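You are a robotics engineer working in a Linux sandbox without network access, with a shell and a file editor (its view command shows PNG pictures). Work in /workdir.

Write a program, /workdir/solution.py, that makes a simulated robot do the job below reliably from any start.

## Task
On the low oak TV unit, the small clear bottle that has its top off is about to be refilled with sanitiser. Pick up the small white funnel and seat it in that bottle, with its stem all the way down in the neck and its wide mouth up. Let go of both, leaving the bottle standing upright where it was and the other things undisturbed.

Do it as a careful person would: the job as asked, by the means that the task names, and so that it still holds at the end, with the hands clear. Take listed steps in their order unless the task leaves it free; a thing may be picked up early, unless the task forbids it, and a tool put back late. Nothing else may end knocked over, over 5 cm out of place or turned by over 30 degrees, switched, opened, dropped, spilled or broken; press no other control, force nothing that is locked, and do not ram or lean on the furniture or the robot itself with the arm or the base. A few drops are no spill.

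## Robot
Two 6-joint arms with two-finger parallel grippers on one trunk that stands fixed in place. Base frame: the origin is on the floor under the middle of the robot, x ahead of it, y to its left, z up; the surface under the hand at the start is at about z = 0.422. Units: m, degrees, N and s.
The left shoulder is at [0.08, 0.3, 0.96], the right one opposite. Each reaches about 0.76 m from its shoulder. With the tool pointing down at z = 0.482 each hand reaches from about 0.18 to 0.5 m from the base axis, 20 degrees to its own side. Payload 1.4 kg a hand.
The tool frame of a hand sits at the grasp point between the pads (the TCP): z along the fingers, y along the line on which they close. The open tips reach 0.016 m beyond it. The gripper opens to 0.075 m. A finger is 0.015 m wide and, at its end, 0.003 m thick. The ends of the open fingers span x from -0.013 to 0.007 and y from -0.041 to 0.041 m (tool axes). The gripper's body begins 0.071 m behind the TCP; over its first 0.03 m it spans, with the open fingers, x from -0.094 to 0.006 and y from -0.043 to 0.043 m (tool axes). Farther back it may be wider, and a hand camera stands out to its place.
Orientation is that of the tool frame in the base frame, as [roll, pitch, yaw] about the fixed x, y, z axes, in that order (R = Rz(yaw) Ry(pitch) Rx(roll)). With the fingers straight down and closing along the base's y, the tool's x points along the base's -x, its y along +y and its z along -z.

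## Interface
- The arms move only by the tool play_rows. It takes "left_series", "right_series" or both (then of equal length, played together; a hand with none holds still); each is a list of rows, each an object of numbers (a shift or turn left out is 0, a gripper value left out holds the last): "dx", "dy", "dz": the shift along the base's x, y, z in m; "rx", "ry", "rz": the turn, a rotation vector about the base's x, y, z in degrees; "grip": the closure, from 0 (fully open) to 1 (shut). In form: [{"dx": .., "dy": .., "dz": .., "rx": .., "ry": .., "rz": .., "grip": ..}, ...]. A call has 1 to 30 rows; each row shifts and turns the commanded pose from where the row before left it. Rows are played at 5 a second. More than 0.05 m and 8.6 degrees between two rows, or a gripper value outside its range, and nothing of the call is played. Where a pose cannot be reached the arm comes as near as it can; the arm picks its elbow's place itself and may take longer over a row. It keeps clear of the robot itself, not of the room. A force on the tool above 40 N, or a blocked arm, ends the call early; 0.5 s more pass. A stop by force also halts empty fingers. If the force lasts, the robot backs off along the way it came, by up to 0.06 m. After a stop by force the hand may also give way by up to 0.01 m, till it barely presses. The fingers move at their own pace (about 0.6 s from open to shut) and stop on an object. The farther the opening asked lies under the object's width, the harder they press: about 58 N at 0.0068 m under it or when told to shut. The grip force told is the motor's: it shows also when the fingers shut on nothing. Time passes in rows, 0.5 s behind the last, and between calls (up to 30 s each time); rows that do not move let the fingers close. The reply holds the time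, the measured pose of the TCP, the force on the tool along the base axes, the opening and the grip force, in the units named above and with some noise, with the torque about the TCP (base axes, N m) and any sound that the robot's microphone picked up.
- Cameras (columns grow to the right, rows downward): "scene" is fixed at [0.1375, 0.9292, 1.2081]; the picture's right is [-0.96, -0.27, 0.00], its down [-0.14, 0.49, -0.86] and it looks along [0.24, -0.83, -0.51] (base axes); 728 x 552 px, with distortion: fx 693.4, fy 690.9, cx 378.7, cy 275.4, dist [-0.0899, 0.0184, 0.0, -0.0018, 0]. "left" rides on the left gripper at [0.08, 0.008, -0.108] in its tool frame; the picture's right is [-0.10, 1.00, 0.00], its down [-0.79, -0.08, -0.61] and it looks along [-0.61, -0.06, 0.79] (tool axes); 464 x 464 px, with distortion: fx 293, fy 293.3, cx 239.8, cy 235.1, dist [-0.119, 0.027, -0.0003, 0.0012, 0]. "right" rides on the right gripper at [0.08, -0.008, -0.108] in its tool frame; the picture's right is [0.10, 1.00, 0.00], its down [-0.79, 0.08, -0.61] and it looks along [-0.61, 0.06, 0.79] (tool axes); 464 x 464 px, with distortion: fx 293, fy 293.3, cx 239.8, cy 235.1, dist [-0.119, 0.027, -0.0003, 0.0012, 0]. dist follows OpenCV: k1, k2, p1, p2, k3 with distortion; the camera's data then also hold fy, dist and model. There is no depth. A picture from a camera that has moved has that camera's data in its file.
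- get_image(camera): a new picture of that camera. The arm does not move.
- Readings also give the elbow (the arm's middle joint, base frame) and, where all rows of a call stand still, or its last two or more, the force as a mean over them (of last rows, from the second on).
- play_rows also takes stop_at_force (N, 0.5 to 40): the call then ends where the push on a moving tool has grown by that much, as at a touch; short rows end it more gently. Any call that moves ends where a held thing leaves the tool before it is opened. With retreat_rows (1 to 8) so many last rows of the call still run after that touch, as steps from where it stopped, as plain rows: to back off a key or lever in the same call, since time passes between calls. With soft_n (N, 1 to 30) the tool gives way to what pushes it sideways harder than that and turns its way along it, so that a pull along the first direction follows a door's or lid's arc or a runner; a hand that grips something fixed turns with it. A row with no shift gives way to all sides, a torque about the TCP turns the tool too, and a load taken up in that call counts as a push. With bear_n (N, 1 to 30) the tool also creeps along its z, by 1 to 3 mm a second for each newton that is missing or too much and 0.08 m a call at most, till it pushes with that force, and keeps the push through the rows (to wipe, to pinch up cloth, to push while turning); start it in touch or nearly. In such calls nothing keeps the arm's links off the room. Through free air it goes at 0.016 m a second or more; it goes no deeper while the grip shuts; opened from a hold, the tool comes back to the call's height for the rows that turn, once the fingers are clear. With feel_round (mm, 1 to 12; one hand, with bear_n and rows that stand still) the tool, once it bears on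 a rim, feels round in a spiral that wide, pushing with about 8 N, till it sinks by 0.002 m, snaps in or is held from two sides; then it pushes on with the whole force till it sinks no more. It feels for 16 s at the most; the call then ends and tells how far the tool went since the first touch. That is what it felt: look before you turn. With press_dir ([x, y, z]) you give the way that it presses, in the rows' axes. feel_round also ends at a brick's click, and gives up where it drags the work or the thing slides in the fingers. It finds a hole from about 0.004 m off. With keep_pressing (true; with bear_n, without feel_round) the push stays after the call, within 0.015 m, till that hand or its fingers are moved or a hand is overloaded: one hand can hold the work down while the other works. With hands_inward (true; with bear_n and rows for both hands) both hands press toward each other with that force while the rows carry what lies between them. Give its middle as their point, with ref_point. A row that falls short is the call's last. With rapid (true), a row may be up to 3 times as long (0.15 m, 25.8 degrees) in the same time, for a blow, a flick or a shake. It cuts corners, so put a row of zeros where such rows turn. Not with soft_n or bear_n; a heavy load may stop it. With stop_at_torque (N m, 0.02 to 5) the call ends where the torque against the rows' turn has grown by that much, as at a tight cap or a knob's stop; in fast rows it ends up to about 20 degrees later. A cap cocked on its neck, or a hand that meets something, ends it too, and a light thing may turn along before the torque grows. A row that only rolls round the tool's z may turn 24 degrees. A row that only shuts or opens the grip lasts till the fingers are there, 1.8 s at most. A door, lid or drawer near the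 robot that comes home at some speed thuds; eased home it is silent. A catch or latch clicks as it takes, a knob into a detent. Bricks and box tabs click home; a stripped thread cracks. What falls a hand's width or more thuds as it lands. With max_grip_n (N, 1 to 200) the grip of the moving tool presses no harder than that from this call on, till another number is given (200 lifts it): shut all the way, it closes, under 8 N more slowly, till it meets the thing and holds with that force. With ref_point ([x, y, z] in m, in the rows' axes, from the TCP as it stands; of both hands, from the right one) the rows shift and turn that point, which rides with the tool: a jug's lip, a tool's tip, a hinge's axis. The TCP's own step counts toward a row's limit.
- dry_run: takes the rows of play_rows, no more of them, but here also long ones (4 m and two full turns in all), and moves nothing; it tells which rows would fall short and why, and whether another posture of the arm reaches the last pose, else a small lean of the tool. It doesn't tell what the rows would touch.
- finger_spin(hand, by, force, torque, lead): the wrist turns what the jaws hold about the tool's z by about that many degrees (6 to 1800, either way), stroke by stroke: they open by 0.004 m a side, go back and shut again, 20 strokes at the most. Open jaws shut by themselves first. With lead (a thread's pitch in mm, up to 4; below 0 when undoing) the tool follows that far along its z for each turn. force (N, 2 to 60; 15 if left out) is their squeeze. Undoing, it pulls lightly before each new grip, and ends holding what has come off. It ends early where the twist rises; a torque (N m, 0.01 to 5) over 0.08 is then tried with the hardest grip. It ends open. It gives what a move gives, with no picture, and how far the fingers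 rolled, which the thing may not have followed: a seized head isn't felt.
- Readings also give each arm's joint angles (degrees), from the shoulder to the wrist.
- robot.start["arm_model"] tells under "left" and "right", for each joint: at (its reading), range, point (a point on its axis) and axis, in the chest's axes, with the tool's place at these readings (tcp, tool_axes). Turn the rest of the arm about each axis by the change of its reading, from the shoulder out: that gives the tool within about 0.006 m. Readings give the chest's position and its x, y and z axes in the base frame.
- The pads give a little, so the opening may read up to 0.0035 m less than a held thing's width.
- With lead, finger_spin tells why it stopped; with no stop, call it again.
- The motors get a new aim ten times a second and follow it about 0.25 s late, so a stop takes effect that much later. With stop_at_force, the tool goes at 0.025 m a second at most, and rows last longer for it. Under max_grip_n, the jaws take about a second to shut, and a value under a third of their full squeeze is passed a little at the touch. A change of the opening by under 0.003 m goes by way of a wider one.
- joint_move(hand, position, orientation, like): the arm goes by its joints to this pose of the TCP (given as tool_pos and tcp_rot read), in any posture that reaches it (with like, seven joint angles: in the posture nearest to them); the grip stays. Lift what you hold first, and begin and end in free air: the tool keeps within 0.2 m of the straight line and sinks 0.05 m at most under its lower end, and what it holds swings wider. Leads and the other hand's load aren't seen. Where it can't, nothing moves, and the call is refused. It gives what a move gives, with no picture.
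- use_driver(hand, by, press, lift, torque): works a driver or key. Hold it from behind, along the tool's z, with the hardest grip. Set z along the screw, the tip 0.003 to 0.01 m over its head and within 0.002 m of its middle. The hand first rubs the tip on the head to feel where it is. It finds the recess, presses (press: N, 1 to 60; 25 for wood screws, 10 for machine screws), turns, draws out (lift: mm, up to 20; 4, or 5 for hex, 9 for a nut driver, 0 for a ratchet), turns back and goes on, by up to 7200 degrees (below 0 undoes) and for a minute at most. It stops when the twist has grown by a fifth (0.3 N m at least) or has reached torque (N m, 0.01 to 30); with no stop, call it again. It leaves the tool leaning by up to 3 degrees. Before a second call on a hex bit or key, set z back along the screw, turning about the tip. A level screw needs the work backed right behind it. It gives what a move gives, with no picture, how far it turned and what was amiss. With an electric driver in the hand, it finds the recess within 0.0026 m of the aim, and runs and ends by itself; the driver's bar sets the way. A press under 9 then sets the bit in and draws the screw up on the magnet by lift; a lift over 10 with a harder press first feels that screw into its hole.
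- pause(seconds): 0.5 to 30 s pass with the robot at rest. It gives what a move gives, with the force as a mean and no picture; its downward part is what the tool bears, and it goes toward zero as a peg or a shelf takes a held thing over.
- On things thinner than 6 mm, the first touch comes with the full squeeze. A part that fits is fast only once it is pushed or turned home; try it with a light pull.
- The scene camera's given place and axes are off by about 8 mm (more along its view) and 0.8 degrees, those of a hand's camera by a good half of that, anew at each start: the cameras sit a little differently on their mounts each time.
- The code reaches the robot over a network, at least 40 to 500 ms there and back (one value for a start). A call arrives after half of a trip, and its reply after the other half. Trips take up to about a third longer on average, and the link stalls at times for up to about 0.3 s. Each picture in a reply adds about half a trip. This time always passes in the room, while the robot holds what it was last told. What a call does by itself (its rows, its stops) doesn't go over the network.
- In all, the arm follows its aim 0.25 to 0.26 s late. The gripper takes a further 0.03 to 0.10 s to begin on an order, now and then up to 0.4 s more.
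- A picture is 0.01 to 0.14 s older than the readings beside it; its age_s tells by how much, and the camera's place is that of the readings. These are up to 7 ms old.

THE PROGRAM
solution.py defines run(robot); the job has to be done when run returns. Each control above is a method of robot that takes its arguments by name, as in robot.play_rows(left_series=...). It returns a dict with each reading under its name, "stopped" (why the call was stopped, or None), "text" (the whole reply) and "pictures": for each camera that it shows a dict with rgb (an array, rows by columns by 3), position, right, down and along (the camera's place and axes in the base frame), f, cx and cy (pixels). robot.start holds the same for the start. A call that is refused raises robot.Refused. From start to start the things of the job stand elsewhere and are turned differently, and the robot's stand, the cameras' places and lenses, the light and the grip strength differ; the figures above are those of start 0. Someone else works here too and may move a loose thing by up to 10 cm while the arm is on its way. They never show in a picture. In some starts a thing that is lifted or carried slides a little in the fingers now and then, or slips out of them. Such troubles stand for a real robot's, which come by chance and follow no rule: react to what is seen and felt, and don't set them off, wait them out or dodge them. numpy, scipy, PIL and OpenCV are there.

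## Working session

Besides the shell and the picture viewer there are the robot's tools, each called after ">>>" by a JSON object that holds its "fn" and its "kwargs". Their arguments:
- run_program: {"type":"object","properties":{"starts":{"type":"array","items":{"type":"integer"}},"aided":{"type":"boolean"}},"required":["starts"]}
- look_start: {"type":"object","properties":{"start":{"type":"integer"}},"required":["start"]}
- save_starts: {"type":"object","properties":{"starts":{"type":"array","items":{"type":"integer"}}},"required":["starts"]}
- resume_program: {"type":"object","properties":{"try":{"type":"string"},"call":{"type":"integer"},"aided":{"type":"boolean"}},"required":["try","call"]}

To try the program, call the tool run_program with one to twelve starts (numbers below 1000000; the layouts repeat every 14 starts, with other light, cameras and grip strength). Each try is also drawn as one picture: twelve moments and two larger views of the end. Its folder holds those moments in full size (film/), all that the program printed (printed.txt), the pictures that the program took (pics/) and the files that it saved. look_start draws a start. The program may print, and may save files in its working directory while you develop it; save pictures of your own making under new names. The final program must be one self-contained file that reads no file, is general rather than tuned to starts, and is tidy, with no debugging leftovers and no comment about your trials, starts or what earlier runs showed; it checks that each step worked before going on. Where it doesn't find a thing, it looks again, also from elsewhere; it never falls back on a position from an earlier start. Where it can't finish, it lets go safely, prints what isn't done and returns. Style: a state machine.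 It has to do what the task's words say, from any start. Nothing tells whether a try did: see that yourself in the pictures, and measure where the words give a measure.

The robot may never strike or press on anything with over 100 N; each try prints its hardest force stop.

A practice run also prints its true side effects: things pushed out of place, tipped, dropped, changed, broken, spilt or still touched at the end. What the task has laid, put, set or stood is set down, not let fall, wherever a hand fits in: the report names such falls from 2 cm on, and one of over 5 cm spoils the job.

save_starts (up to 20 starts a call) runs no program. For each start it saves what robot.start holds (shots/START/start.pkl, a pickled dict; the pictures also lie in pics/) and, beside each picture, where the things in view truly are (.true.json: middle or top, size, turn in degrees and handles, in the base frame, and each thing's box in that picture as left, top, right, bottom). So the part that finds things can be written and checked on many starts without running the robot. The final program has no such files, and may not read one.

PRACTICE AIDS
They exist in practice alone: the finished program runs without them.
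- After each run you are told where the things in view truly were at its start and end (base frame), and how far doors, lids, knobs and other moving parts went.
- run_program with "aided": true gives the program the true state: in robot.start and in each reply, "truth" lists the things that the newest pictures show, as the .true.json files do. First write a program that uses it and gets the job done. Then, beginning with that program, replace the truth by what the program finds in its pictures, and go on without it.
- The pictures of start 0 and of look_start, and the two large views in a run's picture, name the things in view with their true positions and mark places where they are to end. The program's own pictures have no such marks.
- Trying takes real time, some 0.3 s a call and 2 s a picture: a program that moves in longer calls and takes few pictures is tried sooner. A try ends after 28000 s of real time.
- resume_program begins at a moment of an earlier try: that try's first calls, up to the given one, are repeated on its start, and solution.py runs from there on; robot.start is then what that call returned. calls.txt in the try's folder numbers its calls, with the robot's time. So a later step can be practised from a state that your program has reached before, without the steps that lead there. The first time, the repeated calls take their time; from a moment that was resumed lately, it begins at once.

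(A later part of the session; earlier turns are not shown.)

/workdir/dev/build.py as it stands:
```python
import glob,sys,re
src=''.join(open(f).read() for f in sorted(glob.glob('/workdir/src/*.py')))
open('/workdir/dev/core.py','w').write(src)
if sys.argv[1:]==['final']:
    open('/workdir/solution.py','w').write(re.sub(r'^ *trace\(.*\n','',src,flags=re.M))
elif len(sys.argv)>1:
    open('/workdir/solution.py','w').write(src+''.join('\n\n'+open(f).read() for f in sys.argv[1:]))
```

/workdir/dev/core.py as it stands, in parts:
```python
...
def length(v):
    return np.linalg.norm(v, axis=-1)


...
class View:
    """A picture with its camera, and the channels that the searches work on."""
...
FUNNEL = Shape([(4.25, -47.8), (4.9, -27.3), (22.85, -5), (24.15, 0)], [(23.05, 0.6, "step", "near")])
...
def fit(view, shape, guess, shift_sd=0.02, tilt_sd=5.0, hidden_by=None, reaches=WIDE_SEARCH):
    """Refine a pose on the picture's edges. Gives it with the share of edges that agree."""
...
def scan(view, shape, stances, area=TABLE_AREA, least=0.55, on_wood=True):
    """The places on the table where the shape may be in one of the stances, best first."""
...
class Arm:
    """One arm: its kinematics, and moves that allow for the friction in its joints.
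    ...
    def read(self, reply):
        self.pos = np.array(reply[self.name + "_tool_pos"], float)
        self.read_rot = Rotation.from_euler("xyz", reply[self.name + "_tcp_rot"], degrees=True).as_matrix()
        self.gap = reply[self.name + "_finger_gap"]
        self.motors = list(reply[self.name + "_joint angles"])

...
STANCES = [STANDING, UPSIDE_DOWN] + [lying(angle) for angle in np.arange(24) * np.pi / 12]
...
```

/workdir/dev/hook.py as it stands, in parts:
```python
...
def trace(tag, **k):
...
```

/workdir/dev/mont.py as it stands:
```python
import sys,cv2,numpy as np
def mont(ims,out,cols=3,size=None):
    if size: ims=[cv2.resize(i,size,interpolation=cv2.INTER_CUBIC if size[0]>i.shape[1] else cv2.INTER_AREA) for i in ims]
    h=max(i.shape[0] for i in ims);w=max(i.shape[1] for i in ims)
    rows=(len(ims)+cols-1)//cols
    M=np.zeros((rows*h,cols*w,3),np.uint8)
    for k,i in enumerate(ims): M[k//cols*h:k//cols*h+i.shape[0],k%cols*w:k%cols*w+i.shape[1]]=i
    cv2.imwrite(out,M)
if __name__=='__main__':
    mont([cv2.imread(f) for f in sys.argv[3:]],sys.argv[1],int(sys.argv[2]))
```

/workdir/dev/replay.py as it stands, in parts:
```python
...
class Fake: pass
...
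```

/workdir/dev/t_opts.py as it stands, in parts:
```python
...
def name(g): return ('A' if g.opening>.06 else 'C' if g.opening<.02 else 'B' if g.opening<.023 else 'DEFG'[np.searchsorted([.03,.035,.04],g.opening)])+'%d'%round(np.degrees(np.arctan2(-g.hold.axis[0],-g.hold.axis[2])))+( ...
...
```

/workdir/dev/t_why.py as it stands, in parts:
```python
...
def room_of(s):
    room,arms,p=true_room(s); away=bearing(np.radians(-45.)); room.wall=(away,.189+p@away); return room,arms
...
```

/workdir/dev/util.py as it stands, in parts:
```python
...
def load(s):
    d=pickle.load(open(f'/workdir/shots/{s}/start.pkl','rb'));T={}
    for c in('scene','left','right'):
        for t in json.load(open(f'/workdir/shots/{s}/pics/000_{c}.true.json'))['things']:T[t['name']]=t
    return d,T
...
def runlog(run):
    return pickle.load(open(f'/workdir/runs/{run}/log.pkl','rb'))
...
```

```bash
cd /workdir; cat src/b_vision.py src/c_scan.py
```

```text
# ---------------------------------------------------------------- pictures

def sample(image, pixels):
    """The image's values at the given places, interpolated."""
    flat = pixels.reshape(-1, 2)
    padded = np.zeros((len(flat) // 1024 * 1024 + 1024, 2), np.float32)
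    padded[:len(flat)] = flat
    values = cv2.remap(image, padded.reshape(-1, 1024, 2), None, cv2.INTER_LINEAR,
                       borderMode=cv2.BORDER_REPLICATE)
    values = values.reshape((-1,) + image.shape[2:])[:len(flat)]
    return values.reshape(pixels.shape[:-1] + image.shape[2:])


class View:
    """A picture with its camera, and the channels that the searches work on."""

    def __init__(self, picture):
        self.pos = np.array(picture["position"], float)
        u, _, vt = np.linalg.svd(np.column_stack([picture[k] for k in ("right", "down", "along")]))
        self.axes = u @ vt
        self.focal = np.array([picture["f"], picture.get("fy", picture["f"])], float)
        self.centre = np.array([picture["cx"], picture["cy"]], float)
        self.dist = np.array(picture.get("dist", np.zeros(5)), float)

        self.rgb = cv2.GaussianBlur(np.asarray(picture["rgb"], np.float32), (0, 0), 0.6)
        red, green, blue = cv2.split(cv2.GaussianBlur(self.rgb, (0, 0), 1.0) + 1.0)
        brown = (red > 1.2 * green) & (blue < 0.55 * red) & (red > 15)
        share = float(np.median(blue[brown] / red[brown])) if brown.sum() > 500 else 0.2
        self.wood_red = float(np.median(red[brown])) if brown.sum() > 500 else 100.0
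        # Oak in any shade is near zero in this channel; white and clear plastic stand out.
        self.pale = self.rgb[..., 2] - share * self.rgb[..., 0]
        self.paleness = (blue / red - share) / (1 - share)
        self.wood = ((self.paleness < 0.22) & (red > 1.05 * green) & (red > 10)).astype(np.float32)
        whitish = (self.paleness > 0.6) & (red > 0.5 * self.wood_red)
        oak = np.median(self.rgb[brown], axis=0) if brown.sum() > 500 else np.array([100.0, 70.0, 20.0])
        white = np.median(self.rgb[whitish], axis=0) if whitish.sum() > 500 else np.array([100.0, 100.0, 90.0])
        # Pink is what no mix of oak and white gives.
        self.pink = (self.rgb @ unit(np.cross(oak, white)) / (length(self.rgb) + 30)).astype(np.float32)
        grey = self.rgb.mean(axis=2, keepdims=True)
        self.colour = 0.4 * grey + 2 * (self.rgb - grey)  # hue counts for more than shading
        self.free = np.zeros_like(self.wood)  # where the picture shows the room
        self.free[2:-2, 2:-2] = 1

    def project(self, points):
        local = (points - self.pos) @ self.axes
        flat = np.clip(local[..., :2] / np.maximum(local[..., 2:], 1e-3), -2, 2)
        x, y = flat[..., 0], flat[..., 1]
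        r2 = x * x + y * y
        k1, k2, p1, p2, k3 = self.dist
        bounded = np.minimum(r2, 2.0)
        gain = 1 + bounded * (k1 + bounded * (k2 + bounded * k3))
        u = x * gain + 2 * p1 * x * y + p2 * (r2 + 2 * x * x)
        v = y * gain + p1 * (r2 + 2 * y * y) + 2 * p2 * x * y
        return np.stack([u, v], -1) * self.focal + self.centre

    def at(self, image, points):
        return sample(image, self.project(points))

    def shows(self, points):
        return self.at(self.free, points) > 0.99

    def pixel_size(self, point):
        return length(point - self.pos) / self.focal[0]

    def blank(self, points):
        """Mark the part of the picture that a convex body covers."""
        hull = cv2.convexHull(np.round(self.project(points)).astype(np.int32))
        cv2.fillConvexPoly(self.free, hull, 0)


# ---------------------------------------------------------------- shapes

class Shape:
    """A body of revolution: radius and height in mm, from its foot up to its mouth at zero.

    Each ring is (radius, height, kind, arc): a bright "line" or a "step" that is bright on
    its outside, on the "near" or "far" half of the body or "all" round it.
    """

    def __init__(self, profile, rings=()):
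        self.profile = np.array(profile, float) / 1000
        self.rings = [(r / 1000, z / 1000, kind, arc) for r, z, kind, arc in rings]
        self.height = -self.profile[0, 1]

    def covers(self, pose, eye, points, margin=0.0):
        """Whether the lines of sight to the points pass through the body."""
        sight = unit(points - eye)
        nearest = dot(pose.pos - pose.axis * self.height / 2 - eye, sight)
        steps = nearest[:, None] + np.linspace(-0.6, 0.6, 90) * self.height
        offset = eye + sight[:, None] * steps[..., None] - pose.pos
        z = offset @ pose.axis
        radius = np.interp(z, self.profile[:, 1], self.profile[:, 0] + margin, left=0, right=0)
        return (dot(offset, offset) - z * z < radius * radius - 1e-12).any(axis=1)

    def _contour(self, reach, rise, step):
        """Rows of (radius, height, angle, tangent's r and z, normal's r and z) on the contour."""
        chain = np.vstack([[0, self.profile[0, 1]], self.profile, [0, 0]])
        sides = np.diff(chain, axis=0)
        normals = unit(sides[:, ::-1] * [1, -1])
        rows = []
        for i, (r, z) in enumerate(self.profile):
            angles = self._angles(r, step)
            faces = [n[0] * (reach * np.cos(angles) - r) + n[1] * (rise - z) for n in normals[i:i + 2]]
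            between = unit(normals[i] + normals[i + 1])
            rows += [(r, z, a, 0, 0, *between) for a in angles[faces[0] * faces[1] < 0]]
        for start, side, normal in zip(self.profile[:-1], sides[1:], normals[1:]):
            for r, z in along_lines([start, start + side], max(1, round(length(side) / step)))[0]:
                cosine = (r - normal[1] * (rise - z) / normal[0]) / max(reach, 1e-6)
                if abs(cosine) < 1:
                    rows += [(r, z, sign * np.arccos(cosine), *side, *normal) for sign in (1, -1)]
        return rows

    @staticmethod
    def _angles(radius, step):
        count = max(10, int(2 * np.pi * radius / step))
        return (np.arange(count) + 0.5) * 2 * np.pi / count

    def edges(self, pose, eye, step):
        """Points on the edges seen from the eye, the way to each one's dark side, and its kind."""
        frame = frame_along(pose.axis)
        local = (eye - pose.pos) @ frame
        rows = self._contour(np.hypot(local[0], local[1]), local[2], step)
        kinds = ["outline"] * len(rows)
        for r, z, kind, arc in self.rings:
            angles = self._angles(r, step)
            keep = {"all": angles >= 0, "near": np.cos(angles) > 0.3, "far": np.cos(angles) < -0.3}[arc]
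            rows += [(r, z, a, 0, 0, -1, 0) for a in angles[keep]]
            kinds += [kind] * int(keep.sum())
        r, z, angle, tangent_r, tangent_z, normal_r, normal_z = np.array(rows).T[..., None]
        radial = bearing(angle[:, 0] + np.arctan2(local[1], local[0])) @ frame.T
        points = pose.pos + radial * r + pose.axis * z
        tangents = np.where(tangent_z == 0, np.cross(pose.axis, radial),
                            radial * tangent_r + pose.axis * tangent_z)
        outward = unit(np.cross(tangents, points - eye))
        outward *= np.sign(dot(outward, radial * normal_r + pose.axis * normal_z))[:, None]
        kinds = np.array(kinds)
        keep = (kinds != "outline") | ~self.covers(pose, eye, points + 0.0004 * outward)
        if not 0.1 < local[2] / length(local) < 0.7 or step > 0.002:
            keep &= kinds != "step"  # too near another edge to be told from it
        return points[keep], outward[keep], kinds[keep]


FUNNEL = Shape([(4.25, -47.8), (4.9, -27.3), (22.85, -5), (24.15, 0)], [(23.05, 0.6, "step", "near")])
BOTTLE = Shape([(14.75, -90.6), (15.55, -88.6), (15.7, -23.75), (15.25, -19.85), (10.65, -12.15), (9.25, 0)],
               [(9.7, -11.95, "line", "all"), (13.25, -90.55, "line", "far")])

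WIDE_SEARCH, NARROW_SEARCH = (6, 4, 3, 2, 1.5, 1.5), (2, 1.5, 1, 1, 1.5)  # pixels to an edge, in each round of a fit


def strengths(view, points, outward, kinds, offsets):
    """How plainly each edge shows at each offset (in pixels), and the pixels to a metre there."""
    pixels = view.project(points)
    across = (view.project(points + 1e-4 * outward) - pixels) / 1e-4
    scale, across = length(across), unit(across)
    # Bright things look a little larger than they are, and the shapes are drawn so; dark ones look smaller.
    inside, outside = (sample(view.rgb, pixels + k * across).mean(axis=1) + 1 for k in (-2.5, 2.5))
    shrunk = 0.35 * (1 - np.tanh(2 * np.log(inside / outside))) * (kinds == "outline")
    places = pixels[:, None] + across[:, None] * (offsets - shrunk[:, None])[..., None]
    half = np.where(kinds == "line", np.maximum(1.5, 0.0013 * scale), 0.7)[:, None, None] * across[:, None]
    inner, middle, outer = (sample(view.pale, places + k * half) for k in (-1, 0, 1))
    step = inner - outer
    against_other = sample(view.wood, pixels + 4 * across)[:, None] < 0.5
    contrast = length(sample(view.colour, places - half) - sample(view.colour, places + half))
    step = np.where((kinds == "outline")[:, None] & against_other, contrast, step)
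    return np.where((kinds == "line")[:, None], middle - (inner + outer) / 2, step), scale


def peaks(strength, offsets, reach):
    """Offset and height of the best peak in each row, near ones preferred."""
    inner = strength[:, 1:-1]
    is_peak = (inner >= strength[:, :-2]) & (inner >= strength[:, 2:])
    best = np.argmax(inner * is_peak * np.exp(-0.5 * (offsets[1:-1] / reach) ** 2), axis=1)
    row = np.arange(len(best))
    a, b, c = (strength[row, best + k] for k in range(3))
    fine = np.clip(0.5 * (a - c) / np.minimum(a - 2 * b + c, -1e-6), -1, 1) * (offsets[1] - offsets[0])
    return offsets[best + 1] + fine, np.maximum(b, 0) * is_peak[row, best]


def robust_solve(jacobian, misses, weights, spread, prior, prior_sd):
    """Least squares that discounts misses beyond the spread and is drawn toward a prior."""
    x = np.zeros(jacobian.shape[1])
    stiffness = (0.5 / np.asarray(prior_sd)) ** 2
    for widening in (3, 2, 1, 1, 1):
        w = weights / (1 + ((misses - jacobian @ x) / (spread * widening)) ** 2)
        x = np.linalg.solve(jacobian.T @ (jacobian * w[:, None]) + np.diag(stiffness),
                            jacobian.T @ (w * misses) + stiffness * prior)
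    return x


def fit(view, shape, guess, shift_sd=0.02, tilt_sd=5.0, hidden_by=None, reaches=WIDE_SEARCH):
    """Refine a pose on the picture's edges. Gives it with the share of edges that agree."""
    pose = guess
    step = max(0.0012, 1.5 * view.pixel_size(guess.pos))
    for reach in reaches:
        points, outward, kinds = shape.edges(pose, view.pos, step)
        keep = view.shows(points)
        if hidden_by is not None:
            keep &= ~FUNNEL.covers(hidden_by, view.pos, points, margin=0.0015)
        if keep.mean() < 0.3:
            return guess, 0.0
        points, outward, kinds = points[keep], outward[keep], kinds[keep]
        offsets = np.arange(-reach - 0.5, reach + 0.51, 0.5)
        strength, scale = strengths(view, points, outward, kinds, offsets)
        misses, heights = peaks(strength, offsets, reach)
        weights = np.clip(heights / max(np.median(heights), 4.0), 0, 1) ** 2
        tilt_axes = frame_along(pose.axis)[:, :2]
        jacobian = np.column_stack([outward, np.cross(points - pose.pos, outward) @ tilt_axes]) * scale[:, None]
        prior = np.r_[guess.pos - pose.pos, turn_onto(pose.axis, guess.axis) @ tilt_axes]
        x = robust_solve(jacobian, misses, weights, reach / 4, prior, [shift_sd] * 3 + [np.radians(tilt_sd)] * 2)
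        pose = Pose(pose.pos + x[:3], turn(tilt_axes @ x[3:]) @ pose.axis)
    agree = (np.abs(misses - jacobian @ x) < 0.8) & (heights > 3)
    return pose, float(agree.mean())


def match(view, shape, pose, shifts, on_wood=True, hidden_by=None):
    """How well the shape fits the picture at each shift from the pose, from 0 to 1."""
    pixel = view.pixel_size(pose.pos)
    points, outward, kinds = shape.edges(pose, view.pos, max(0.003, 2.5 * pixel))
    half = outward * max(0.0016, 1.5 * pixel)
    places = points + shifts[:, None]
    seen = view.shows(places)
    if hidden_by is not None:
        seen &= ~FUNNEL.covers(hidden_by, view.pos, points, margin=0.002)
    inner, middle, outer = (view.at(view.pale, places + k * half) for k in (-1, 0, 1))
    step = inner - outer if on_wood else np.abs(inner - outer)
    strength = np.where(kinds == "line", 2 * middle - inner - outer, step)
    clear = np.tanh(strength / (4 + 0.5 * np.abs(np.minimum(inner, outer)) * on_wood + 0.1 * view.wood_red))
    weights = np.where(kinds == "outline", 1.0, 0.4) * seen
    return dot(clear, weights) / np.maximum(weights.sum(axis=1), 0.6 * np.sum(kinds == "outline"))


# ---------------------------------------------------------------- finding things

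LYING = np.arctan2(FUNNEL_RADIUS - FUNNEL.profile[0, 0], FUNNEL_HEIGHT)  # slope of a lying funnel's axis
STANDING = Pose(UP * (TABLE_Z + FUNNEL_HEIGHT), UP)
UPSIDE_DOWN = Pose(UP * TABLE_Z, -UP)
BOTTLE_STANDING = Pose(UP * (TABLE_Z + BOTTLE_HEIGHT), UP)


def lying(angle):
    return Pose(UP * (TABLE_Z + FUNNEL_RADIUS * np.cos(LYING)),
                bearing(angle) * np.cos(LYING) + UP * np.sin(LYING))


def scan(view, shape, stances, area=TABLE_AREA, least=0.55, on_wood=True):
    """The places on the table where the shape may be in one of the stances, best first."""
    step = max(0.002, 1.6 * view.pixel_size(np.r_[np.mean(area, axis=0), TABLE_Z]))
    places = lattice(*(np.arange(lo, hi, step) for lo, hi in zip(*area)), [0.0])
    ring = bearing(np.arange(8) * np.pi / 4) * 0.04
    found = []
    for stance in stances:
        middles = places + stance.pos - stance.axis * shape.height / 4
        likely = view.shows(middles) & (view.at(view.wood, middles) < 0.5)
        if on_wood:
            around = at_height(middles[likely], TABLE_Z + 0.01)[:, None] + ring
            likely[likely] = view.at(view.wood, around).mean(axis=1) > 0.3
        kept = places[likely]
        _, tiles = np.unique(np.floor(kept[:, :2] / (12 * step)) @ [1000, 1], return_inverse=True)
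        for tile in range(tiles.max(initial=-1) + 1):
            group = kept[tiles == tile]
            middle = group.mean(axis=0)
            scores = match(view, shape, Pose(stance.pos + middle, stance.axis), group - middle, on_wood)
            if scores.max() > least:
                found.append((scores.max(), Pose(stance.pos + group[scores.argmax()], stance.axis)))
    best = []
    for score, pose in sorted(found, key=lambda f: -f[0]):
        if all(length((pose.pos - other.pos) * LEVEL) > 0.028 for _, other in best):
            best.append((score, pose))
    return best


def cap_pinkness(view, bottle):
    """How pink it is where a cap on this bottle would be; None if that place is hidden."""
    cap = bottle.pos + lattice([-0.004, 0, 0.004], [-0.004, 0, 0.004], [-0.008, -0.003, 0.002])
    if view.shows(cap).mean() < 0.6:
        return None
    return float(np.median(view.at(view.pink, cap[view.shows(cap)])))


def scan_pump(view):
    """The likeliest place of the tall pump bottle: a clear body on the oak under a black top."""
    places = lattice(*(np.arange(lo, hi, 0.004) for lo, hi in zip(*TABLE_AREA)), [TABLE_Z])
    brightness = view.rgb.max(axis=2) / view.wood_red
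    black = ((brightness < 0.6) & (view.wood < 0.5)).astype(np.float32)
    clear = ((view.pale > 0.12 * view.wood_red) & (view.wood < 0.5)).astype(np.float32)
    places = places[view.shows(places + UP * 0.2) & (view.at(black, places + UP * 0.2) > 0.5)]

    def share(image, radius, heights):
        offsets = (bearing(np.arange(8) * np.pi / 4) * radius + UP * np.array(heights)[:, None, None]).reshape(-1, 3)
        points = places[:, None] + offsets
        seen = view.shows(points)
        return dot(view.at(image, points), seen) / np.maximum(seen.sum(axis=1), len(offsets) / 2)

    scores = (share(black, 0.011, [0.195, 0.205]) * share(black, 0.003, [0.22, 0.235])
              * share(clear, 0.018, [0.01, 0.04, 0.07, 0.1, 0.13]) * (1 - share(black, 0.03, [0.19]))
              * np.minimum(1, 2 * share(view.wood, 0.06, [0.0])))
    if scores.max(initial=0) < 0.3:
        return []
    return [(scores.max(), Pose(places[scores > 0.9 * scores.max()].mean(axis=0), UP))]


def find_wall(views):
    """The table's far edge as (direction away from the robot, distance), or None."""
    places = lattice(np.arange(0.1, 1.0, 0.005), np.arange(-0.6, 0.5, 0.005), [TABLE_Z])
    seen = sum(view.shows(places).astype(float) for view in views)
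    wood = sum(view.at(view.wood * view.free, places) for view in views) / np.maximum(seen, 1)
    places, wood = places[seen > 0], wood[seen > 0]
    best = (30, None)
    for away in bearing(np.radians(np.arange(-100, 100, 1.5))):
        distance = places @ away
        band = np.maximum(distance / 0.005, 0).astype(int)
        total, count = (np.convolve(np.bincount(band, w, 300), np.ones(4) / 4, "valid") for w in (wood, 0 * wood + 1))
        share = total / np.maximum(count, 1)
        drop = (share[:-5] - share[5:]) * np.minimum(count[:-5], count[5:])
        drop[:40] = 0
        if drop.max() > best[0]:
            best = (drop.max(), (away, (drop.argmax() + 4.5) * 0.005))
    return best[1]
```

```bash
cd /workdir/dev; cat util.py; cat > t_far.py <<'E'
from t_why import *
import json
from PIL import Image
def pic(path):
    d=json.load(open(path+'.json')); d['rgb']=np.array(Image.open(path+'.png').convert('RGB')); return d
for run,c in(('028_start107',(.646,.205)),('028_start108',(.632,.097))):
    import glob
    for f in sorted(glob.glob(f'/workdir/runs/{run}/pics/*.png'))[-8:]:
        v=View(pic(f[:-4])); r=scan(v,FUNNEL,STANCES)
        if r:
            p,a=fit(v,FUNNEL,r[0][1]); print(run,f.split('/')[-1],'%.2f %.2f'%(r[0][0],a),(p.pos*1000).round(),'yaw %.0f'%np.degrees(np.arctan2(p.axis[1],p.axis[0])))
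np.set_printoptions(precision=4,suppress=True)
room,arms=room_of(9); a=arms[0]; print(a.links,a.wrist,a.base)
E
python3 t_far.py
```

```text
import sys,pickle,json,time;sys.path.insert(0,'/workdir/dev')
from core import *
from mont import mont
np.set_printoptions(precision=1,suppress=True,linewidth=220)
FN,BN='small funnel','small white-topped spray bottle'
def load(s):
    d=pickle.load(open(f'/workdir/shots/{s}/start.pkl','rb'));T={}
    for c in('scene','left','right'):
        for t in json.load(open(f'/workdir/shots/{s}/pics/000_{c}.true.json'))['things']:T[t['name']]=t
    return d,T
def draw(view,items,size=450,half=None,flip=False,gamma=.7):
    UV=[]
    for shape,pose in items:
        P,N,K=shape.edges(pose,view.pos,.0025);UV.append((view.project(P),K))
    a=np.vstack([u for u,k in UV]);c=(a.min(0)+a.max(0))/2
    half=half or np.abs(a-c).max()*1.25;k=size/2/half*(-1 if flip else 1)
    M=np.array([[k,0,size/2-k*c[0]],[0,k,size/2-k*c[1]]])
    im=cv2.warpAffine((255*(view.rgb/255)**gamma).astype(np.uint8)[...,::-1].copy(),M,(size,size),flags=cv2.INTER_CUBIC)
    for uv,K in UV:
        for u,kk in zip((uv-c)*k+size/2,K): cv2.circle(im,tuple(int(x*16) for x in u),16,(0,255,0) if kk=='outline' else (0,0,255),-1,cv2.LINE_AA,4)
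    return im
import glob,os
def runlog(run):
    return pickle.load(open(f'/workdir/runs/{run}/log.pkl','rb'))
def picture(run,n,L=None):
    L=L or runlog(run); name,k,r=L['log'][n-1]; c=k['camera']; p=dict(r['pictures'][c])
    fs=glob.glob(f'/workdir/data/{run}/*.png') or glob.glob(f'/workdir/runs/{run}/pics/*.png')
    fs=sorted(fs,key=lambda f:int(os.path.basename(f).split('_')[0]))
    total=sum(x[0]=='get_image' for x in L['log']); i=sum(x[0]=='get_image' for x in L['log'][:n-1])
    f=fs[len(fs)-total+i]; assert f.endswith(c+'.png'),f
    p['rgb']=cv2.imread(f)[...,::-1].copy()
    return p,{t['name']:t for t in r.get('truth',[])}
def fitview(run,n,L=None):
    L=L or runlog(run); p,T=picture(run,n,L); v=View(p); fs=[f for f in L['fits'] if f[0]==n]
    if fs: v.pos,v.axes=fs[-1][3],fs[-1][4]
    return v,{f[2]:Pose(*f[5]) for f in fs if f[5]},T
def crop(v,point,k=4,size=480,gamma=.8,flip=True):
    c=v.project(point); k=-k if flip else k
    M=np.array([[k,0,size/2-k*c[0]],[0,k,size/2-k*c[1]]])
    return cv2.warpAffine((255*(v.rgb/255)**gamma).astype(np.uint8)[...,::-1].copy(),M,(size,size),flags=cv2.INTER_CUBIC)
028_start107 092_left.png 0.99 1.00 [611. 214. 442.] yaw -155
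028_start107 094_right.png 1.00 1.00 [660. 167. 435.] yaw -114
028_start107 096_left.png 0.99 1.00 [603. 199. 445.] yaw -154
028_start107 100_right.png 1.00 1.00 [632. 171. 449.] yaw -158
028_start107 103_left.png 0.75 0.61 [684. 116. 476.] yaw -102
028_start107 107_right.png 0.98 1.00 [636. 190. 452.] yaw -158
028_start107 109_scene.png 0.89 0.98 [611. 207. 427.] yaw -157
028_start107 112_left.png 0.94 0.94 [622. 193. 439.] yaw -158
028_start108 090_left.png 0.99 1.00 [584. 104. 455.] yaw 143
028_start108 092_right.png 0.98 0.98 [600.  87. 436.] yaw 150
028_start108 094_left.png 0.98 1.00 [611.  98. 460.] yaw 148
028_start108 097_right.png 1.00 1.00 [608. 102. 443.] yaw 151
028_start108 101_left.png 0.99 1.00 [611.  82. 461.] yaw 149
028_start108 104_right.png 0.99 1.00 [612. 106. 448.] yaw 151
028_start108 107_scene.png 1.00 1.00 [605.  99. 441.] yaw 151
028_start108 110_left.png 0.95 0.97 [616. 108. 450.] yaw 151
[0.02   0.264  0.2522 0.0739] [-0.0441  0.     -0.1664] [0.06 0.3  0.96]
```

```bash
cd /workdir/dev; cat > t_te.py <<'E'
from replay import *
import re
rows=[]
for f in sorted(glob.glob('/workdir/runs/02[2-7]*/trace.txt')):
    run=f.split('/')[-2]; t=open(f).read()
    if not os.path.exists(f'/workdir/runs/{run}/log.pkl'): continue
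    L=runlog(run)
    r=Fake(); r.start=dict(L['start']); r.start['pictures']={c:dict(p,rgb=np.zeros((8,8,3),np.uint8)) for c,p in L['start']['pictures'].items()}
    arms={n:Arm(r,n) for n in('left','right')}
    for m in re.finditer(r'#(\d+) track F (\S+) \[(\S+) (\S+) (\S+)\](\S+ .*?) TF\[(\d+), (-?\d+), (\d+)\] t(\d+).*\n== grip call \d+ t=\d+ (\w+)',t):
        n=int(m[1]); a=arms[m[11]]; rep=[x[2] for x in L['log'][:n] if x[0]=='play_rows'][-1]; a.read(rep)
        q=np.degrees(a.joints); z=float(m[5]); tz=469.5 if int(m[10])<10 else 444.2
        c=np.array([float(m[7]),float(m[8])])/1000
        seen=np.array([float(m[3]),float(m[4])])/1000
        rows.append((q[1],run,a.name[0],z-tz,1000*(length(seen-a.base[:2])-length(c-a.base[:2])) if int(m[10])<10 else np.nan,q,length(c-a.base[:2])))
for r in sorted(rows,key=lambda r:-r[0])[:45]: print(r[1],r[2],'dz %.1f dr %.1f'%r[3:5],r[5].round(),'r %.0f'%(r[6]*1000))
E
python3 t_te.py
```

```text
026_start65 l dz -4.7 dr nan [-15. 113.  26.   4. -20.  -8.] r 545
022_start24 l dz -2.1 dr nan [ -25.  112.   37.   14.  -21. -113.] r 512
027_start72 l dz -10.5 dr nan [-24. 111.  39.  -8. -33.  33.] r 528
024_start25 l dz -4.8 dr nan [-17. 111.  36.   6. -45.  21.] r 481
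022_start24 r dz 1.8 dr nan [ 38. 111.  34.   3. -29.  57.] r 518
026_start58 l dz -9.1 dr nan [-27. 110.  36.  -1.   1. -35.] r 508
025_start49 l dz -6.7 dr 1.0 [-11. 110.  37. -14.  -2.   2.] r 553
026_start63 l dz -6.9 dr 7.8 [-11. 110.  37. -13.  -3.   2.] r 554
022_start24 r dz 1.5 dr nan [ 37. 109.  37.  -0. -27.  52.] r 513
027_start77 l dz -6.6 dr 1.1 [-11. 109.  38. -13.   1.  -2.] r 553
026_start58 r dz -6.2 dr nan [ 44. 109.  56. -36. -18.  63.] r 527
024_start25 l dz -6.7 dr nan [-40. 109.  45. -13.  19. -25.] r 529
023_start32 l dz -1.0 dr nan [-21. 108.  36.  18. -46.  55.] r 486
024_start27 l dz 7.1 dr nan [-34. 108.  47. -20.  23. -21.] r 544
024_start27 l dz 13.4 dr nan [-46. 107.  58. -41. -11.  44.] r 540
023_start35 l dz -4.5 dr nan [-18. 107.  52. -23. -23.  69.] r 539
023_start35 l dz -4.2 dr nan [-44. 107.  67. -46. -15.  56.] r 494
027_start75 l dz 6.9 dr nan [-36. 107.  46. -16.  35.  -7.] r 520
024_start27 l dz 5.2 dr nan [-19. 107.  45.  -9. -30.  31.] r 529
026_start59 r dz 0.4 dr -0.2 [ 39. 107.  38.   0. -29.  31.] r 528
022_start37 l dz -7.0 dr -1.0 [ -9. 106.  40.   1. -28.  30.] r 519
026_start57 l dz -2.5 dr nan [-26. 106.  42.   8. -35. -14.] r 455
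025_start51 l dz -6.5 dr -1.8 [ -9. 106.  40.   0. -27.  30.] r 519
023_start32 l dz 7.2 dr nan [-22. 106.  55. -29.  16. -70.] r 552
024_start27 r dz 6.4 dr -2.9 [ 38. 106.  47. -22.  -6.   9.] r 548
025_start55 r dz 5.8 dr -1.8 [ 39. 106.  43. -14. -10.  14.] r 548
025_start52 l dz -3.1 dr 2.2 [-19. 106.  50. -22.  -7. -27.] r 537
027_start73 l dz -3.9 dr nan [-46. 105.  58. -30.  11. -37.] r 516
024_start27 r dz 4.0 dr nan [ 43. 105.  42.  -8. -11. -15.] r 546
027_start66 l dz -2.8 dr 2.0 [-19. 105.  50. -22.  -7. -28.] r 537
023_start32 r dz 3.5 dr nan [ 45. 105.  61. -33. -17.  47.] r 506
024_start25 l dz -4.7 dr nan [-47. 104.  60. -26.  13. -12.] r 494
026_start60 l dz 4.7 dr 0.7 [-13. 104.  50. -21.   1.  -0.] r 540
025_start44 r dz -5.8 dr -2.1 [ 43. 104.  48. -12.  -9.  16.] r 522
027_start69 r dz 5.2 dr -0.1 [ 39. 104.  47. -15.  -9.  12.] r 549
024_start25 l dz -7.6 dr nan [-19. 104.  60. -23.  -7.   6.] r 493
025_start46 l dz 5.1 dr -1.1 [-13. 104.  51. -21.   2.   0.] r 540
024_start25 l dz -6.2 dr nan [-24. 104.  42.  14. -26.  77.] r 509
027_start74 l dz 4.5 dr -1.6 [-12. 103.  46. -11.   1.   1.] r 540
027_start72 r dz -6.0 dr -3.1 [ 43. 103.  53. -19. -15.  20.] r 516
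026_start61 r dz -1.6 dr 1.4 [ 48. 103.  44.   2. -26.  37.] r 510
025_start44 l dz -11.0 dr 0.6 [-21. 103.  49.  -8.  -5.   1.] r 506
027_start75 r dz -0.4 dr nan [ 41. 103.  81. -50.   2.  14.] r 438
027_start67 r dz -8.5 dr 2.0 [ 46. 103.  60. -27. -13.  14.] r 491
025_start53 r dz -8.3 dr -1.1 [ 44. 103.  61. -28.  -9.  10.] r 491
```

```bash
cd /workdir/runs/028_start101; cat printed.txt; wc -l calls.txt; awk '{print $1,$2,$3,$4,$5,$6,$7,$8}' calls.txt | cut -c1-90 | sed -n '45,130p' | tr '\n' ';' | sed 's/play_rows/p/g; s/get_image/IMG/g' | cut -c1-3000; echo; tail -12 calls.txt | cut -c1-200
```

```text
Not done: the funnel is not seated in the bottle, as too many steps failed.
247 calls.txt
45 149.4 s IMG    ;46 151.7 s p    ;47 151.7 s IMG    ;48 154.0 s p    ;49 154.0 s IMG    ;50 156.3 s p    ;51 157.5 s p    ;52 158.8 s p    ;53 160.6 s p    ;54 162.3 s p    ;55 164.1 s p    ;56 164.2 s IMG    ;57 188.3 s p    ;58 191.1 s p    ;59 191.1 s IMG    ;60 197.4 s p    ;61 203.9 s p    ;62 205.9 s p    ;63 209.5 s p    ;64 211.2 s p    ;65 212.8 s p    ;66 214.7 s p    ;67 217.9 s p    ;68 219.7 s p    ;69 225.2 s p    ;70 225.3 s IMG    ;71 226.7 s p    ;72 226.7 s IMG    ;73 230.0 s p    ;74 230.0 s IMG    ;75 233.3 s p    ;76 236.5 s p    ;77 236.6 s IMG    ;78 240.2 s p    ;79 240.2 s IMG    ;80 275.6 s p    ;81 275.6 s IMG    ;82 282.1 s p    ;83 287.4 s p    ;84 288.5 s p    ;85 288.6 s IMG    ;86 291.0 s p    ;87 291.1 s IMG    ;88 293.4 s p    ;89 293.4 s IMG    ;90 295.4 s p    ;91 295.5 s IMG    ;92 297.8 s p    ;93 298.9 s p    ;94 300.3 s p    ;95 302.0 s p    ;96 303.8 s p    ;97 305.5 s p    ;98 305.6 s IMG    ;99 323.5 s p    ;100 326.2 s p    ;101 326.3 s IMG    ;102 331.1 s p    ;103 337.6 s p    ;104 339.6 s p    ;105 343.1 s p    ;106 344.9 s p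    ;107 346.4 s p    ;108 348.4 s p    ;109 351.4 s p    ;110 353.1 s p    ;111 358.7 s p    ;112 358.7 s IMG    ;113 360.1 s p    ;114 360.1 s IMG    ;115 363.3 s p    ;116 363.4 s IMG    ;117 366.7 s p    ;118 369.8 s p    ;119 369.9 s IMG    ;120 373.6 s p    ;121 373.6 s IMG    ;122 408.5 s p    ;123 408.6 s IMG    ;124 414.4 s p    ;125 416.4 s p    ;126 417.6 s p    ;127 417.6 s IMG    ;128 420.1 s p    ;129 420.1 s IMG    ;130 422.3 s p    ;

236 573.0 s play_rows
237 574.7 s play_rows
238 575.5 s play_rows
239 576.2 s joint_move
240 581.4 s play_rows
241 585.4 s play_rows
242 587.1 s play_rows
243 589.1 s play_rows
244 591.3 s play_rows
245 594.8 s play_rows
246 596.4 s play_rows
247 602.1 s play_rows
```

View /workdir/runs/028_start101/film.png

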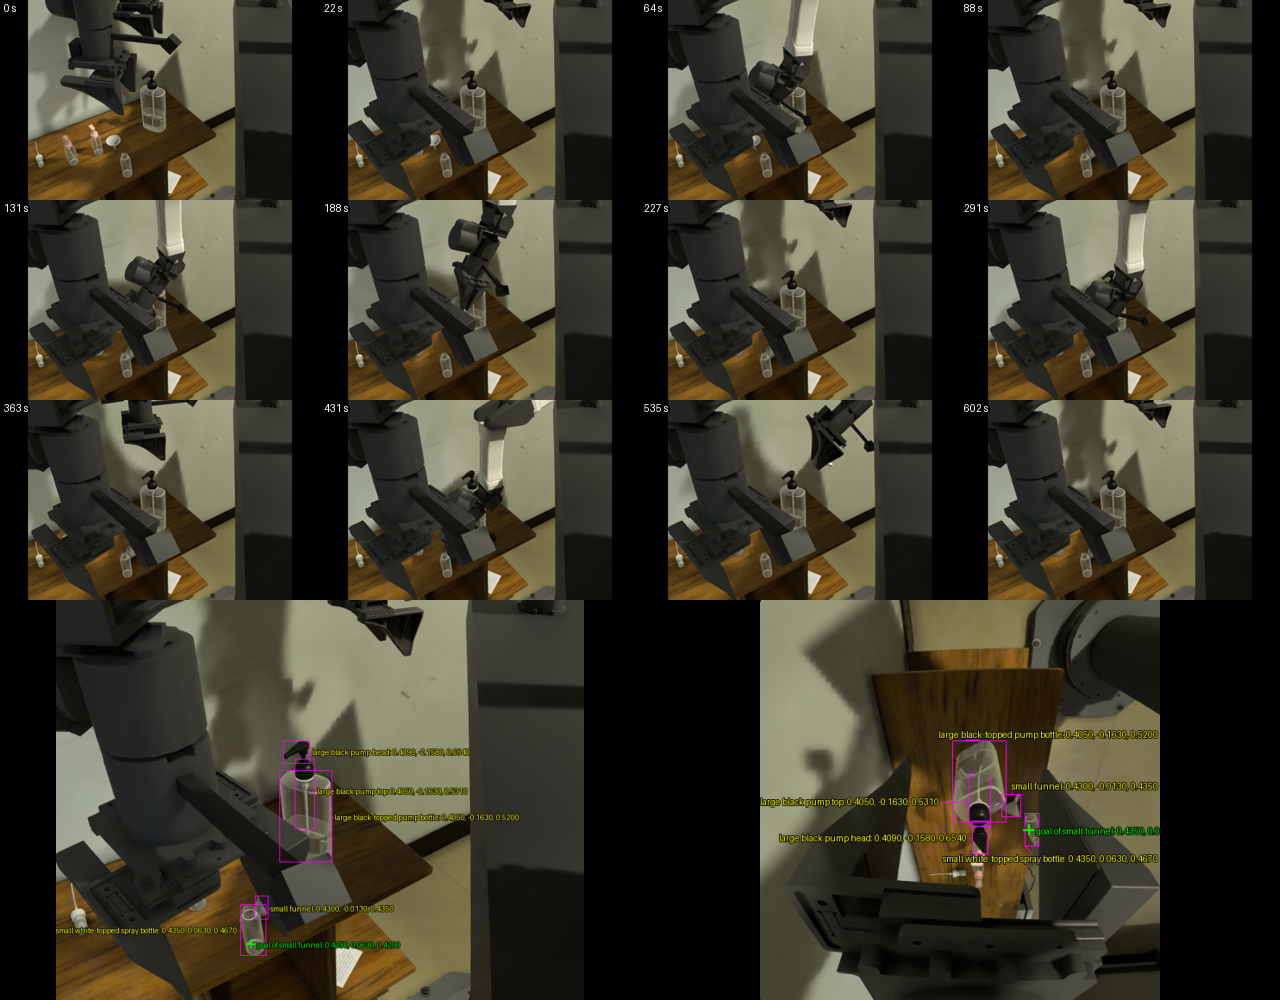

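```bash
cd /workdir/runs/028_start101; awk '{print $1,$2,$4}' calls.txt | sed -n '130,247p' | tr '\n' ';' | sed 's/play_rows/p/g; s/get_image/IMG/g'; echo; ls pics/*.png | tr '\n' ' ' | sed 's/pics\///g'; cat /workdir/dev/mont.py
```

```text
130 422.3 p;131 422.4 IMG;132 424.4 p;133 424.5 IMG;134 425.7 p;135 426.9 p;136 426.9 IMG;137 429.4 p;138 430.5 p;139 431.9 p;140 433.6 p;141 435.4 p;142 437.1 p;143 437.2 IMG;144 446.5 p;145 448.2 p;146 449.0 p;147 450.8 p;148 452.9 p;149 456.1 p;150 460.9 joint_move;151 462.9 p;152 464.6 p;153 466.8 p;154 469.6 p;155 471.3 p;156 472.1 p;157 473.8 p;158 474.6 p;159 476.3 p;160 477.1 p;161 478.8 p;162 479.6 p;163 481.4 p;164 482.1 p;165 483.9 p;166 484.6 p;167 486.4 p;168 487.1 p;169 488.9 p;170 489.6 p;171 491.4 p;172 492.1 p;173 493.9 p;174 494.6 p;175 496.4 p;176 497.1 p;177 498.9 p;178 499.7 p;179 501.4 p;180 502.2 p;181 503.9 p;182 504.7 p;183 506.4 p;184 507.2 p;185 508.9 p;186 509.7 p;187 511.4 p;188 512.2 p;189 514.0 p;190 514.7 p;191 517.0 p;192 517.7 p;193 519.5 p;194 520.2 p;195 522.0 p;196 522.8 p;197 524.5 p;198 525.3 p;199 527.0 p;200 527.8 p;201 529.5 p;202 530.3 p;203 532.0 p;204 532.8 p;205 534.6 p;206 535.3 p;207 537.1 p;208 537.8 p;209 539.6 p;210 540.3 p;211 542.1 p;212 542.8 p;213 544.6 p;214 545.4 p;215 547.1 p;216 547.9 p;217 549.6 p;218 550.4 p;219 552.1 p;220 552.9 p;221 554.6 p;222 555.4 p;223 557.2 p;224 557.9 p;225 559.7 p;226 560.4 p;227 562.2 p;228 562.9 p;229 564.7 p;230 565.5 p;231 567.2 p;232 568.0 p;233 569.7 p;234 570.5 p;235 572.2 p;236 573.0 p;237 574.7 p;238 575.5 p;239 576.2 joint_move;240 581.4 p;241 585.4 p;242 587.1 p;243 589.1 p;244 591.3 p;245 594.8 p;246 596.4 p;247 602.1 p;
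000_left.png 000_right.png 000_scene.png 003_left.png 007_right.png 009_left.png 013_right.png 016_scene.png 021_right.png 026_right.png 028_right.png 036_right.png 038_left.png 040_right.png 044_left.png 047_scene.png 050_right.png 055_right.png 058_right.png 060_right.png 062_right.png 070_right.png 074_right.png 087_right.png 090_left.png 092_right.png 095_left.png 098_scene.png 101_right.png 105_right.png 108_right.png 110_right.png 112_right.png 119_right.png 123_right.png 135_right.png 137_left.png 140_right.png 143_left.png 145_scene.png 148_right.png 152_right.png 154_right.png 156_right.png 158_right.png 161_right.png 169_right.png import sys,cv2,numpy as np
def mont(ims,out,cols=3,size=None):
    if size: ims=[cv2.resize(i,size,interpolation=cv2.INTER_CUBIC if size[0]>i.shape[1] else cv2.INTER_AREA) for i in ims]
    h=max(i.shape[0] for i in ims);w=max(i.shape[1] for i in ims)
    rows=(len(ims)+cols-1)//cols
    M=np.zeros((rows*h,cols*w,3),np.uint8)
    for k,i in enumerate(ims): M[k//cols*h:k//cols*h+i.shape[0],k%cols*w:k%cols*w+i.shape[1]]=i
    cv2.imwrite(out,M)
if __name__=='__main__':
    mont([cv2.imread(f) for f in sys.argv[3:]],sys.argv[1],int(sys.argv[2]))
```

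>>> {"fn": "run_program", "kwargs": {"starts": [101], "aided": true}}

```text
start 101: the program crashed; ended at 0 s after 0 calls; force stops 0; side effects: none; picture: runs/029_start101/film.png
truly, at the start (base frame, m): small funnel middle [0.511, -0.025, 0.445], turned -47.0 degrees; small white-topped spray bottle middle [0.435, 0.063, 0.467], turned -90.0 degrees; large black pump head middle [0.409, -0.158, 0.654], slid to -0.0 (shut 0.0, open 0.014); large black pump top middle [0.405, -0.163, 0.531], turned 165.0 degrees; large black-topped pump bottle middle [0.405, -0.163, 0.52], turned 165.0 degrees; small pink pump middle [0.565, -0.005, 0.533], slid to -0.0 (shut 0.0, open 0.006); pink spray button middle [0.623, 0.057, 0.533], slid to -0.0 (shut 0.0, open 0.005); pink pump top middle [0.561, -0.001, 0.474], turned -41.0 degrees; clear spray cover middle [0.623, 0.057, 0.529], turned -35.0 degrees; pink spray top middle [0.623, 0.057, 0.475], turned -35.0 degrees; small pink-topped lotion bottle middle [0.561, -0.001, 0.467], turned -41.0 degrees; small pink-topped spray bottle middle [0.623, 0.057, 0.467], turned -35.0 degrees
truly, at the end (base frame, m): small funnel middle [0.511, -0.025, 0.445], turned -47.0 degrees; small white-topped spray bottle middle [0.435, 0.063, 0.467], turned -90.0 degrees; large black pump head middle [0.409, -0.158, 0.654], slid to -0.0 (shut 0.0, open 0.014); large black pump top middle [0.405, -0.163, 0.531], turned 165.0 degrees; large black-topped pump bottle middle [0.405, -0.163, 0.52], turned 165.0 degrees; small pink pump middle [0.565, -0.005, 0.533], slid to -0.0 (shut 0.0, open 0.006); pink spray button middle [0.623, 0.057, 0.533], slid to -0.0 (shut 0.0, open 0.005); pink pump top middle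 [0.561, -0.001, 0.474], turned -41.0 degrees; clear spray cover middle [0.623, 0.057, 0.529], turned -35.0 degrees; pink spray top middle [0.623, 0.057, 0.475], turned -35.0 degrees; small pink-topped lotion bottle middle [0.561, -0.001, 0.467], turned -41.0 degrees; small pink-topped spray bottle middle [0.623, 0.057, 0.467], turned -35.0 degrees
truly, parts that move: large black pump head slides from 0 (shut) to 14 (open) mm: -0 at the start, -0 to -0 on the way, -0 at the end; small pink pump slides from 0 (shut) to 6 (open) mm: -0 at the start, -0 to -0 on the way, -0 at the end; pink spray button slides from 0 (shut) to 5 (open) mm: -0 at the start, -0 to -0 on the way, -0 at the end
Traceback (most recent call last):
KeyError: 'run'
```

```bash
cd /workdir; python3 - <<'E'
s=open('dev/build.py').read()
s=s.replace("""    open('/workdir/solution.py','w').write(src+''.join('\\n\\n'+open(f).read() for f in sys.argv[1:]))""","""    extra=''.join('\\n\\n'+open('/workdir/dev/'+f.split('/')[-1]).read() for f in sys.argv[1:])
    open('/workdir/solution.py','w').write(src+extra)""")
open('dev/build.py','w').write(s)
E
python3 dev/build.py dev/hook.py; wc -l solution.py
```

```text
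1543 solution.py
```

>>> {"fn": "run_program", "kwargs": {"starts": [101], "aided": true}}

```text
start 101: the program ran to its end; ended at 145 s after 76 calls; force stops 0; side effects: none; picture: runs/030_start101/film.png
truly, at the start (base frame, m): small funnel middle [0.511, -0.025, 0.445], turned -47.0 degrees; small white-topped spray bottle middle [0.435, 0.063, 0.467], turned -90.0 degrees; large black pump head middle [0.409, -0.158, 0.654], slid to -0.0 (shut 0.0, open 0.014); large black pump top middle [0.405, -0.163, 0.531], turned 165.0 degrees; large black-topped pump bottle middle [0.405, -0.163, 0.52], turned 165.0 degrees; small pink pump middle [0.565, -0.005, 0.533], slid to -0.0 (shut 0.0, open 0.006); pink spray button middle [0.623, 0.057, 0.533], slid to -0.0 (shut 0.0, open 0.005); pink pump top middle [0.561, -0.001, 0.474], turned -41.0 degrees; clear spray cover middle [0.623, 0.057, 0.529], turned -35.0 degrees; pink spray top middle [0.623, 0.057, 0.475], turned -35.0 degrees; small pink-topped lotion bottle middle [0.561, -0.001, 0.467], turned -41.0 degrees; small pink-topped spray bottle middle [0.623, 0.057, 0.467], turned -35.0 degrees
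truly, at the end (base frame, m): small funnel middle [0.435, 0.063, 0.515], turned -5.0 degrees; small white-topped spray bottle middle [0.435, 0.064, 0.467], turned -89.0 degrees; large black pump head middle [0.409, -0.158, 0.654], slid to -0.0 (shut 0.0, open 0.014); large black pump top middle [0.405, -0.163, 0.531], turned 165.0 degrees; large black-topped pump bottle middle [0.405, -0.163, 0.52], turned 165.0 degrees
truly, parts that move: large black pump head slides from 0 (shut) to 14 (open) mm: -0 at the start, -0 to -0 on the way, -0 at the end; small pink pump slides from 0 (shut) to 6 (open) mm: -0 at the start, -0 to -0 on the way, -0 at the end; pink spray button slides from 0 (shut) to 5 (open) mm: -0 at the start, -0 to -0 on the way, -0 at the end; white spray button slides from 0 (shut) to 5 (open) mm: -0 at the start, -0 to -0 on the way, -0 at the end
Done: the funnel is seated in the bottle.
```

```bash
cd /workdir; grep -il "resume" dev/*.py; ls dev; ls runs | grep -v "^0[0-9][0-9]_start[0-9]*$" | head; for r in 028_start101 028_start107 028_start108; do echo $r; sed -n 14,30p runs/$r/calls.txt | awk '{print $1,$2,$4}' | tr '\n' ';'; echo; done
```

```text
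build.py
calib.py
common.py
core.py
ed.py
exp1.py
exp2.py
exp3.py
exp4.py
exp5.py
exp6.py
hook.py
keep.sh
kin.py
lint.py
mont.py
moves.sh
old
plot.py
replay.py
sum.sh
t_cov.py
t_cov2.py
t_cov3.py
t_cov4.py
t_cov5.py
t_cov6.py
t_exp2.py
t_exp5.py
t_far.py
t_follow.py
t_held.py
t_hold.py
t_lying.py
t_lying2.py
t_map.py
t_miss.py
t_miss2.py
t_moves.py
t_opts.py
t_plan.py
t_plan2.py
t_push.py
t_room.py
t_scale.py
t_seq.py
t_show.py
t_small.py
t_te.py
t_tilt.py
t_tilt2.py
t_tmp.py
t_torque.py
t_why.py
t_why2.py
util.py
v_room.py
vis.py
028_start101
14 52.8 play_rows;15 58.2 play_rows;16 58.2 get_image;17 59.9 play_rows;18 62.6 play_rows;19 64.2 play_rows;20 64.3 get_image;21 66.9 play_rows;22 66.9 get_image;23 68.4 play_rows;24 70.2 play_rows;25 72.9 play_rows;26 74.5 play_rows;27 79.7 play_rows;28 79.7 get_image;29 81.2 play_rows;30 81.2 get_image;
028_start107
14 58.1 play_rows;15 58.2 get_image;16 63.1 play_rows;17 65.9 play_rows;18 67.1 play_rows;19 67.2 get_image;20 70.1 play_rows;21 70.2 get_image;22 71.8 play_rows;23 73.7 play_rows;24 76.5 play_rows;25 78.2 play_rows;26 82.4 play_rows;27 82.5 get_image;28 84.1 play_rows;29 84.2 get_image;30 87.8 play_rows;
028_start108
14 61.2 play_rows;15 61.6 get_image;16 63.9 play_rows;17 69.4 play_rows;18 70.9 play_rows;19 71.2 get_image;20 74.1 play_rows;21 74.5 get_image;22 76.4 play_rows;23 78.7 play_rows;24 82.0 play_rows;25 84.0 play_rows;26 88.7 play_rows;27 89.0 get_image;28 91.1 play_rows;29 91.4 get_image;30 95.4 play_rows;
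```

```bash
cd /workdir; cat > dev/resume.py <<'E'
_run2 = run
def run(robot):
    if "arm_model" not in robot.start or len(robot.start.get("pictures") or {}) < 3:
        base = _pk.load(open("/workdir/shots/3/start.pkl", "rb")) if "arm_model" not in robot.start else robot.start
        start = dict(base)
        start["pictures"] = {c: robot.get_image(camera=c)["pictures"][c] for c in ("left", "right", "scene")}
        start.update({k: v for k, v in robot.pause(seconds=0.5).items() if k != "pictures"})
        class R:
            def __getattr__(self, n): return getattr(robot, n)
        r = R(); r.start = start; robot_ = r
    else:
        robot_ = robot
    _run2(robot_)
E
python3 dev/build.py dev/hook.py dev/resume.py; ls shots | head -30 | tr '\n' ' '
```

```text
0 1 10 11 12 13 2 3 4 5 6 7 8 9 
```

>>> {"fn": "resume_program", "kwargs": {"try": "028_start101", "call": 27, "aided": true}}

```text
start 101: the program ran to its end; ended at 465 s after 204 calls; force stops 0; side effects: none; picture: runs/031_start101/film.png
truly, at the start (base frame, m): small funnel middle [0.511, -0.025, 0.445], turned -47.0 degrees; small white-topped spray bottle middle [0.435, 0.063, 0.467], turned -90.0 degrees; large black pump head middle [0.409, -0.158, 0.654], slid to -0.0 (shut 0.0, open 0.014); large black pump top middle [0.405, -0.163, 0.531], turned 165.0 degrees; large black-topped pump bottle middle [0.405, -0.163, 0.52], turned 165.0 degrees; small pink pump middle [0.565, -0.005, 0.533], slid to -0.0 (shut 0.0, open 0.006); pink spray button middle [0.623, 0.057, 0.533], slid to -0.0 (shut 0.0, open 0.005); pink pump top middle [0.561, -0.001, 0.474], turned -41.0 degrees; clear spray cover middle [0.623, 0.057, 0.529], turned -35.0 degrees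; pink spray top middle [0.623, 0.057, 0.475], turned -35.0 degrees; small pink-topped lotion bottle middle [0.561, -0.001, 0.467], turned -41.0 degrees; small pink-topped spray bottle middle [0.623, 0.057, 0.467], turned -35.0 degrees
truly, at the end (base frame, m): small funnel middle [0.435, 0.063, 0.515], turned -73.0 degrees; small white-topped spray bottle middle [0.435, 0.063, 0.467], turned -90.0 degrees; large black pump head middle [0.409, -0.158, 0.654], slid to -0.0 (shut 0.0, open 0.014); large black pump top middle [0.405, -0.163, 0.531], turned 165.0 degrees; large black-topped pump bottle middle [0.405, -0.163, 0.52], turned 165.0 degrees
truly, parts that move: large black pump head slides from 0 (shut) to 14 (open) mm: -0 at the start, -0 to -0 on the way, -0 at the end; small pink pump slides from 0 (shut) to 6 (open) mm: -0 at the start, -0 to -0 on the way, -0 at the end; pink spray button slides from 0 (shut) to 5 (open) mm: -0 at the start, -0 to -0 on the way, -0 at the end; white spray button slides from 0 (shut) to 5 (open) mm: -0 at the start, -0 to -0 on the way, -0 at the end
Done: the funnel is seated in the bottle.
```

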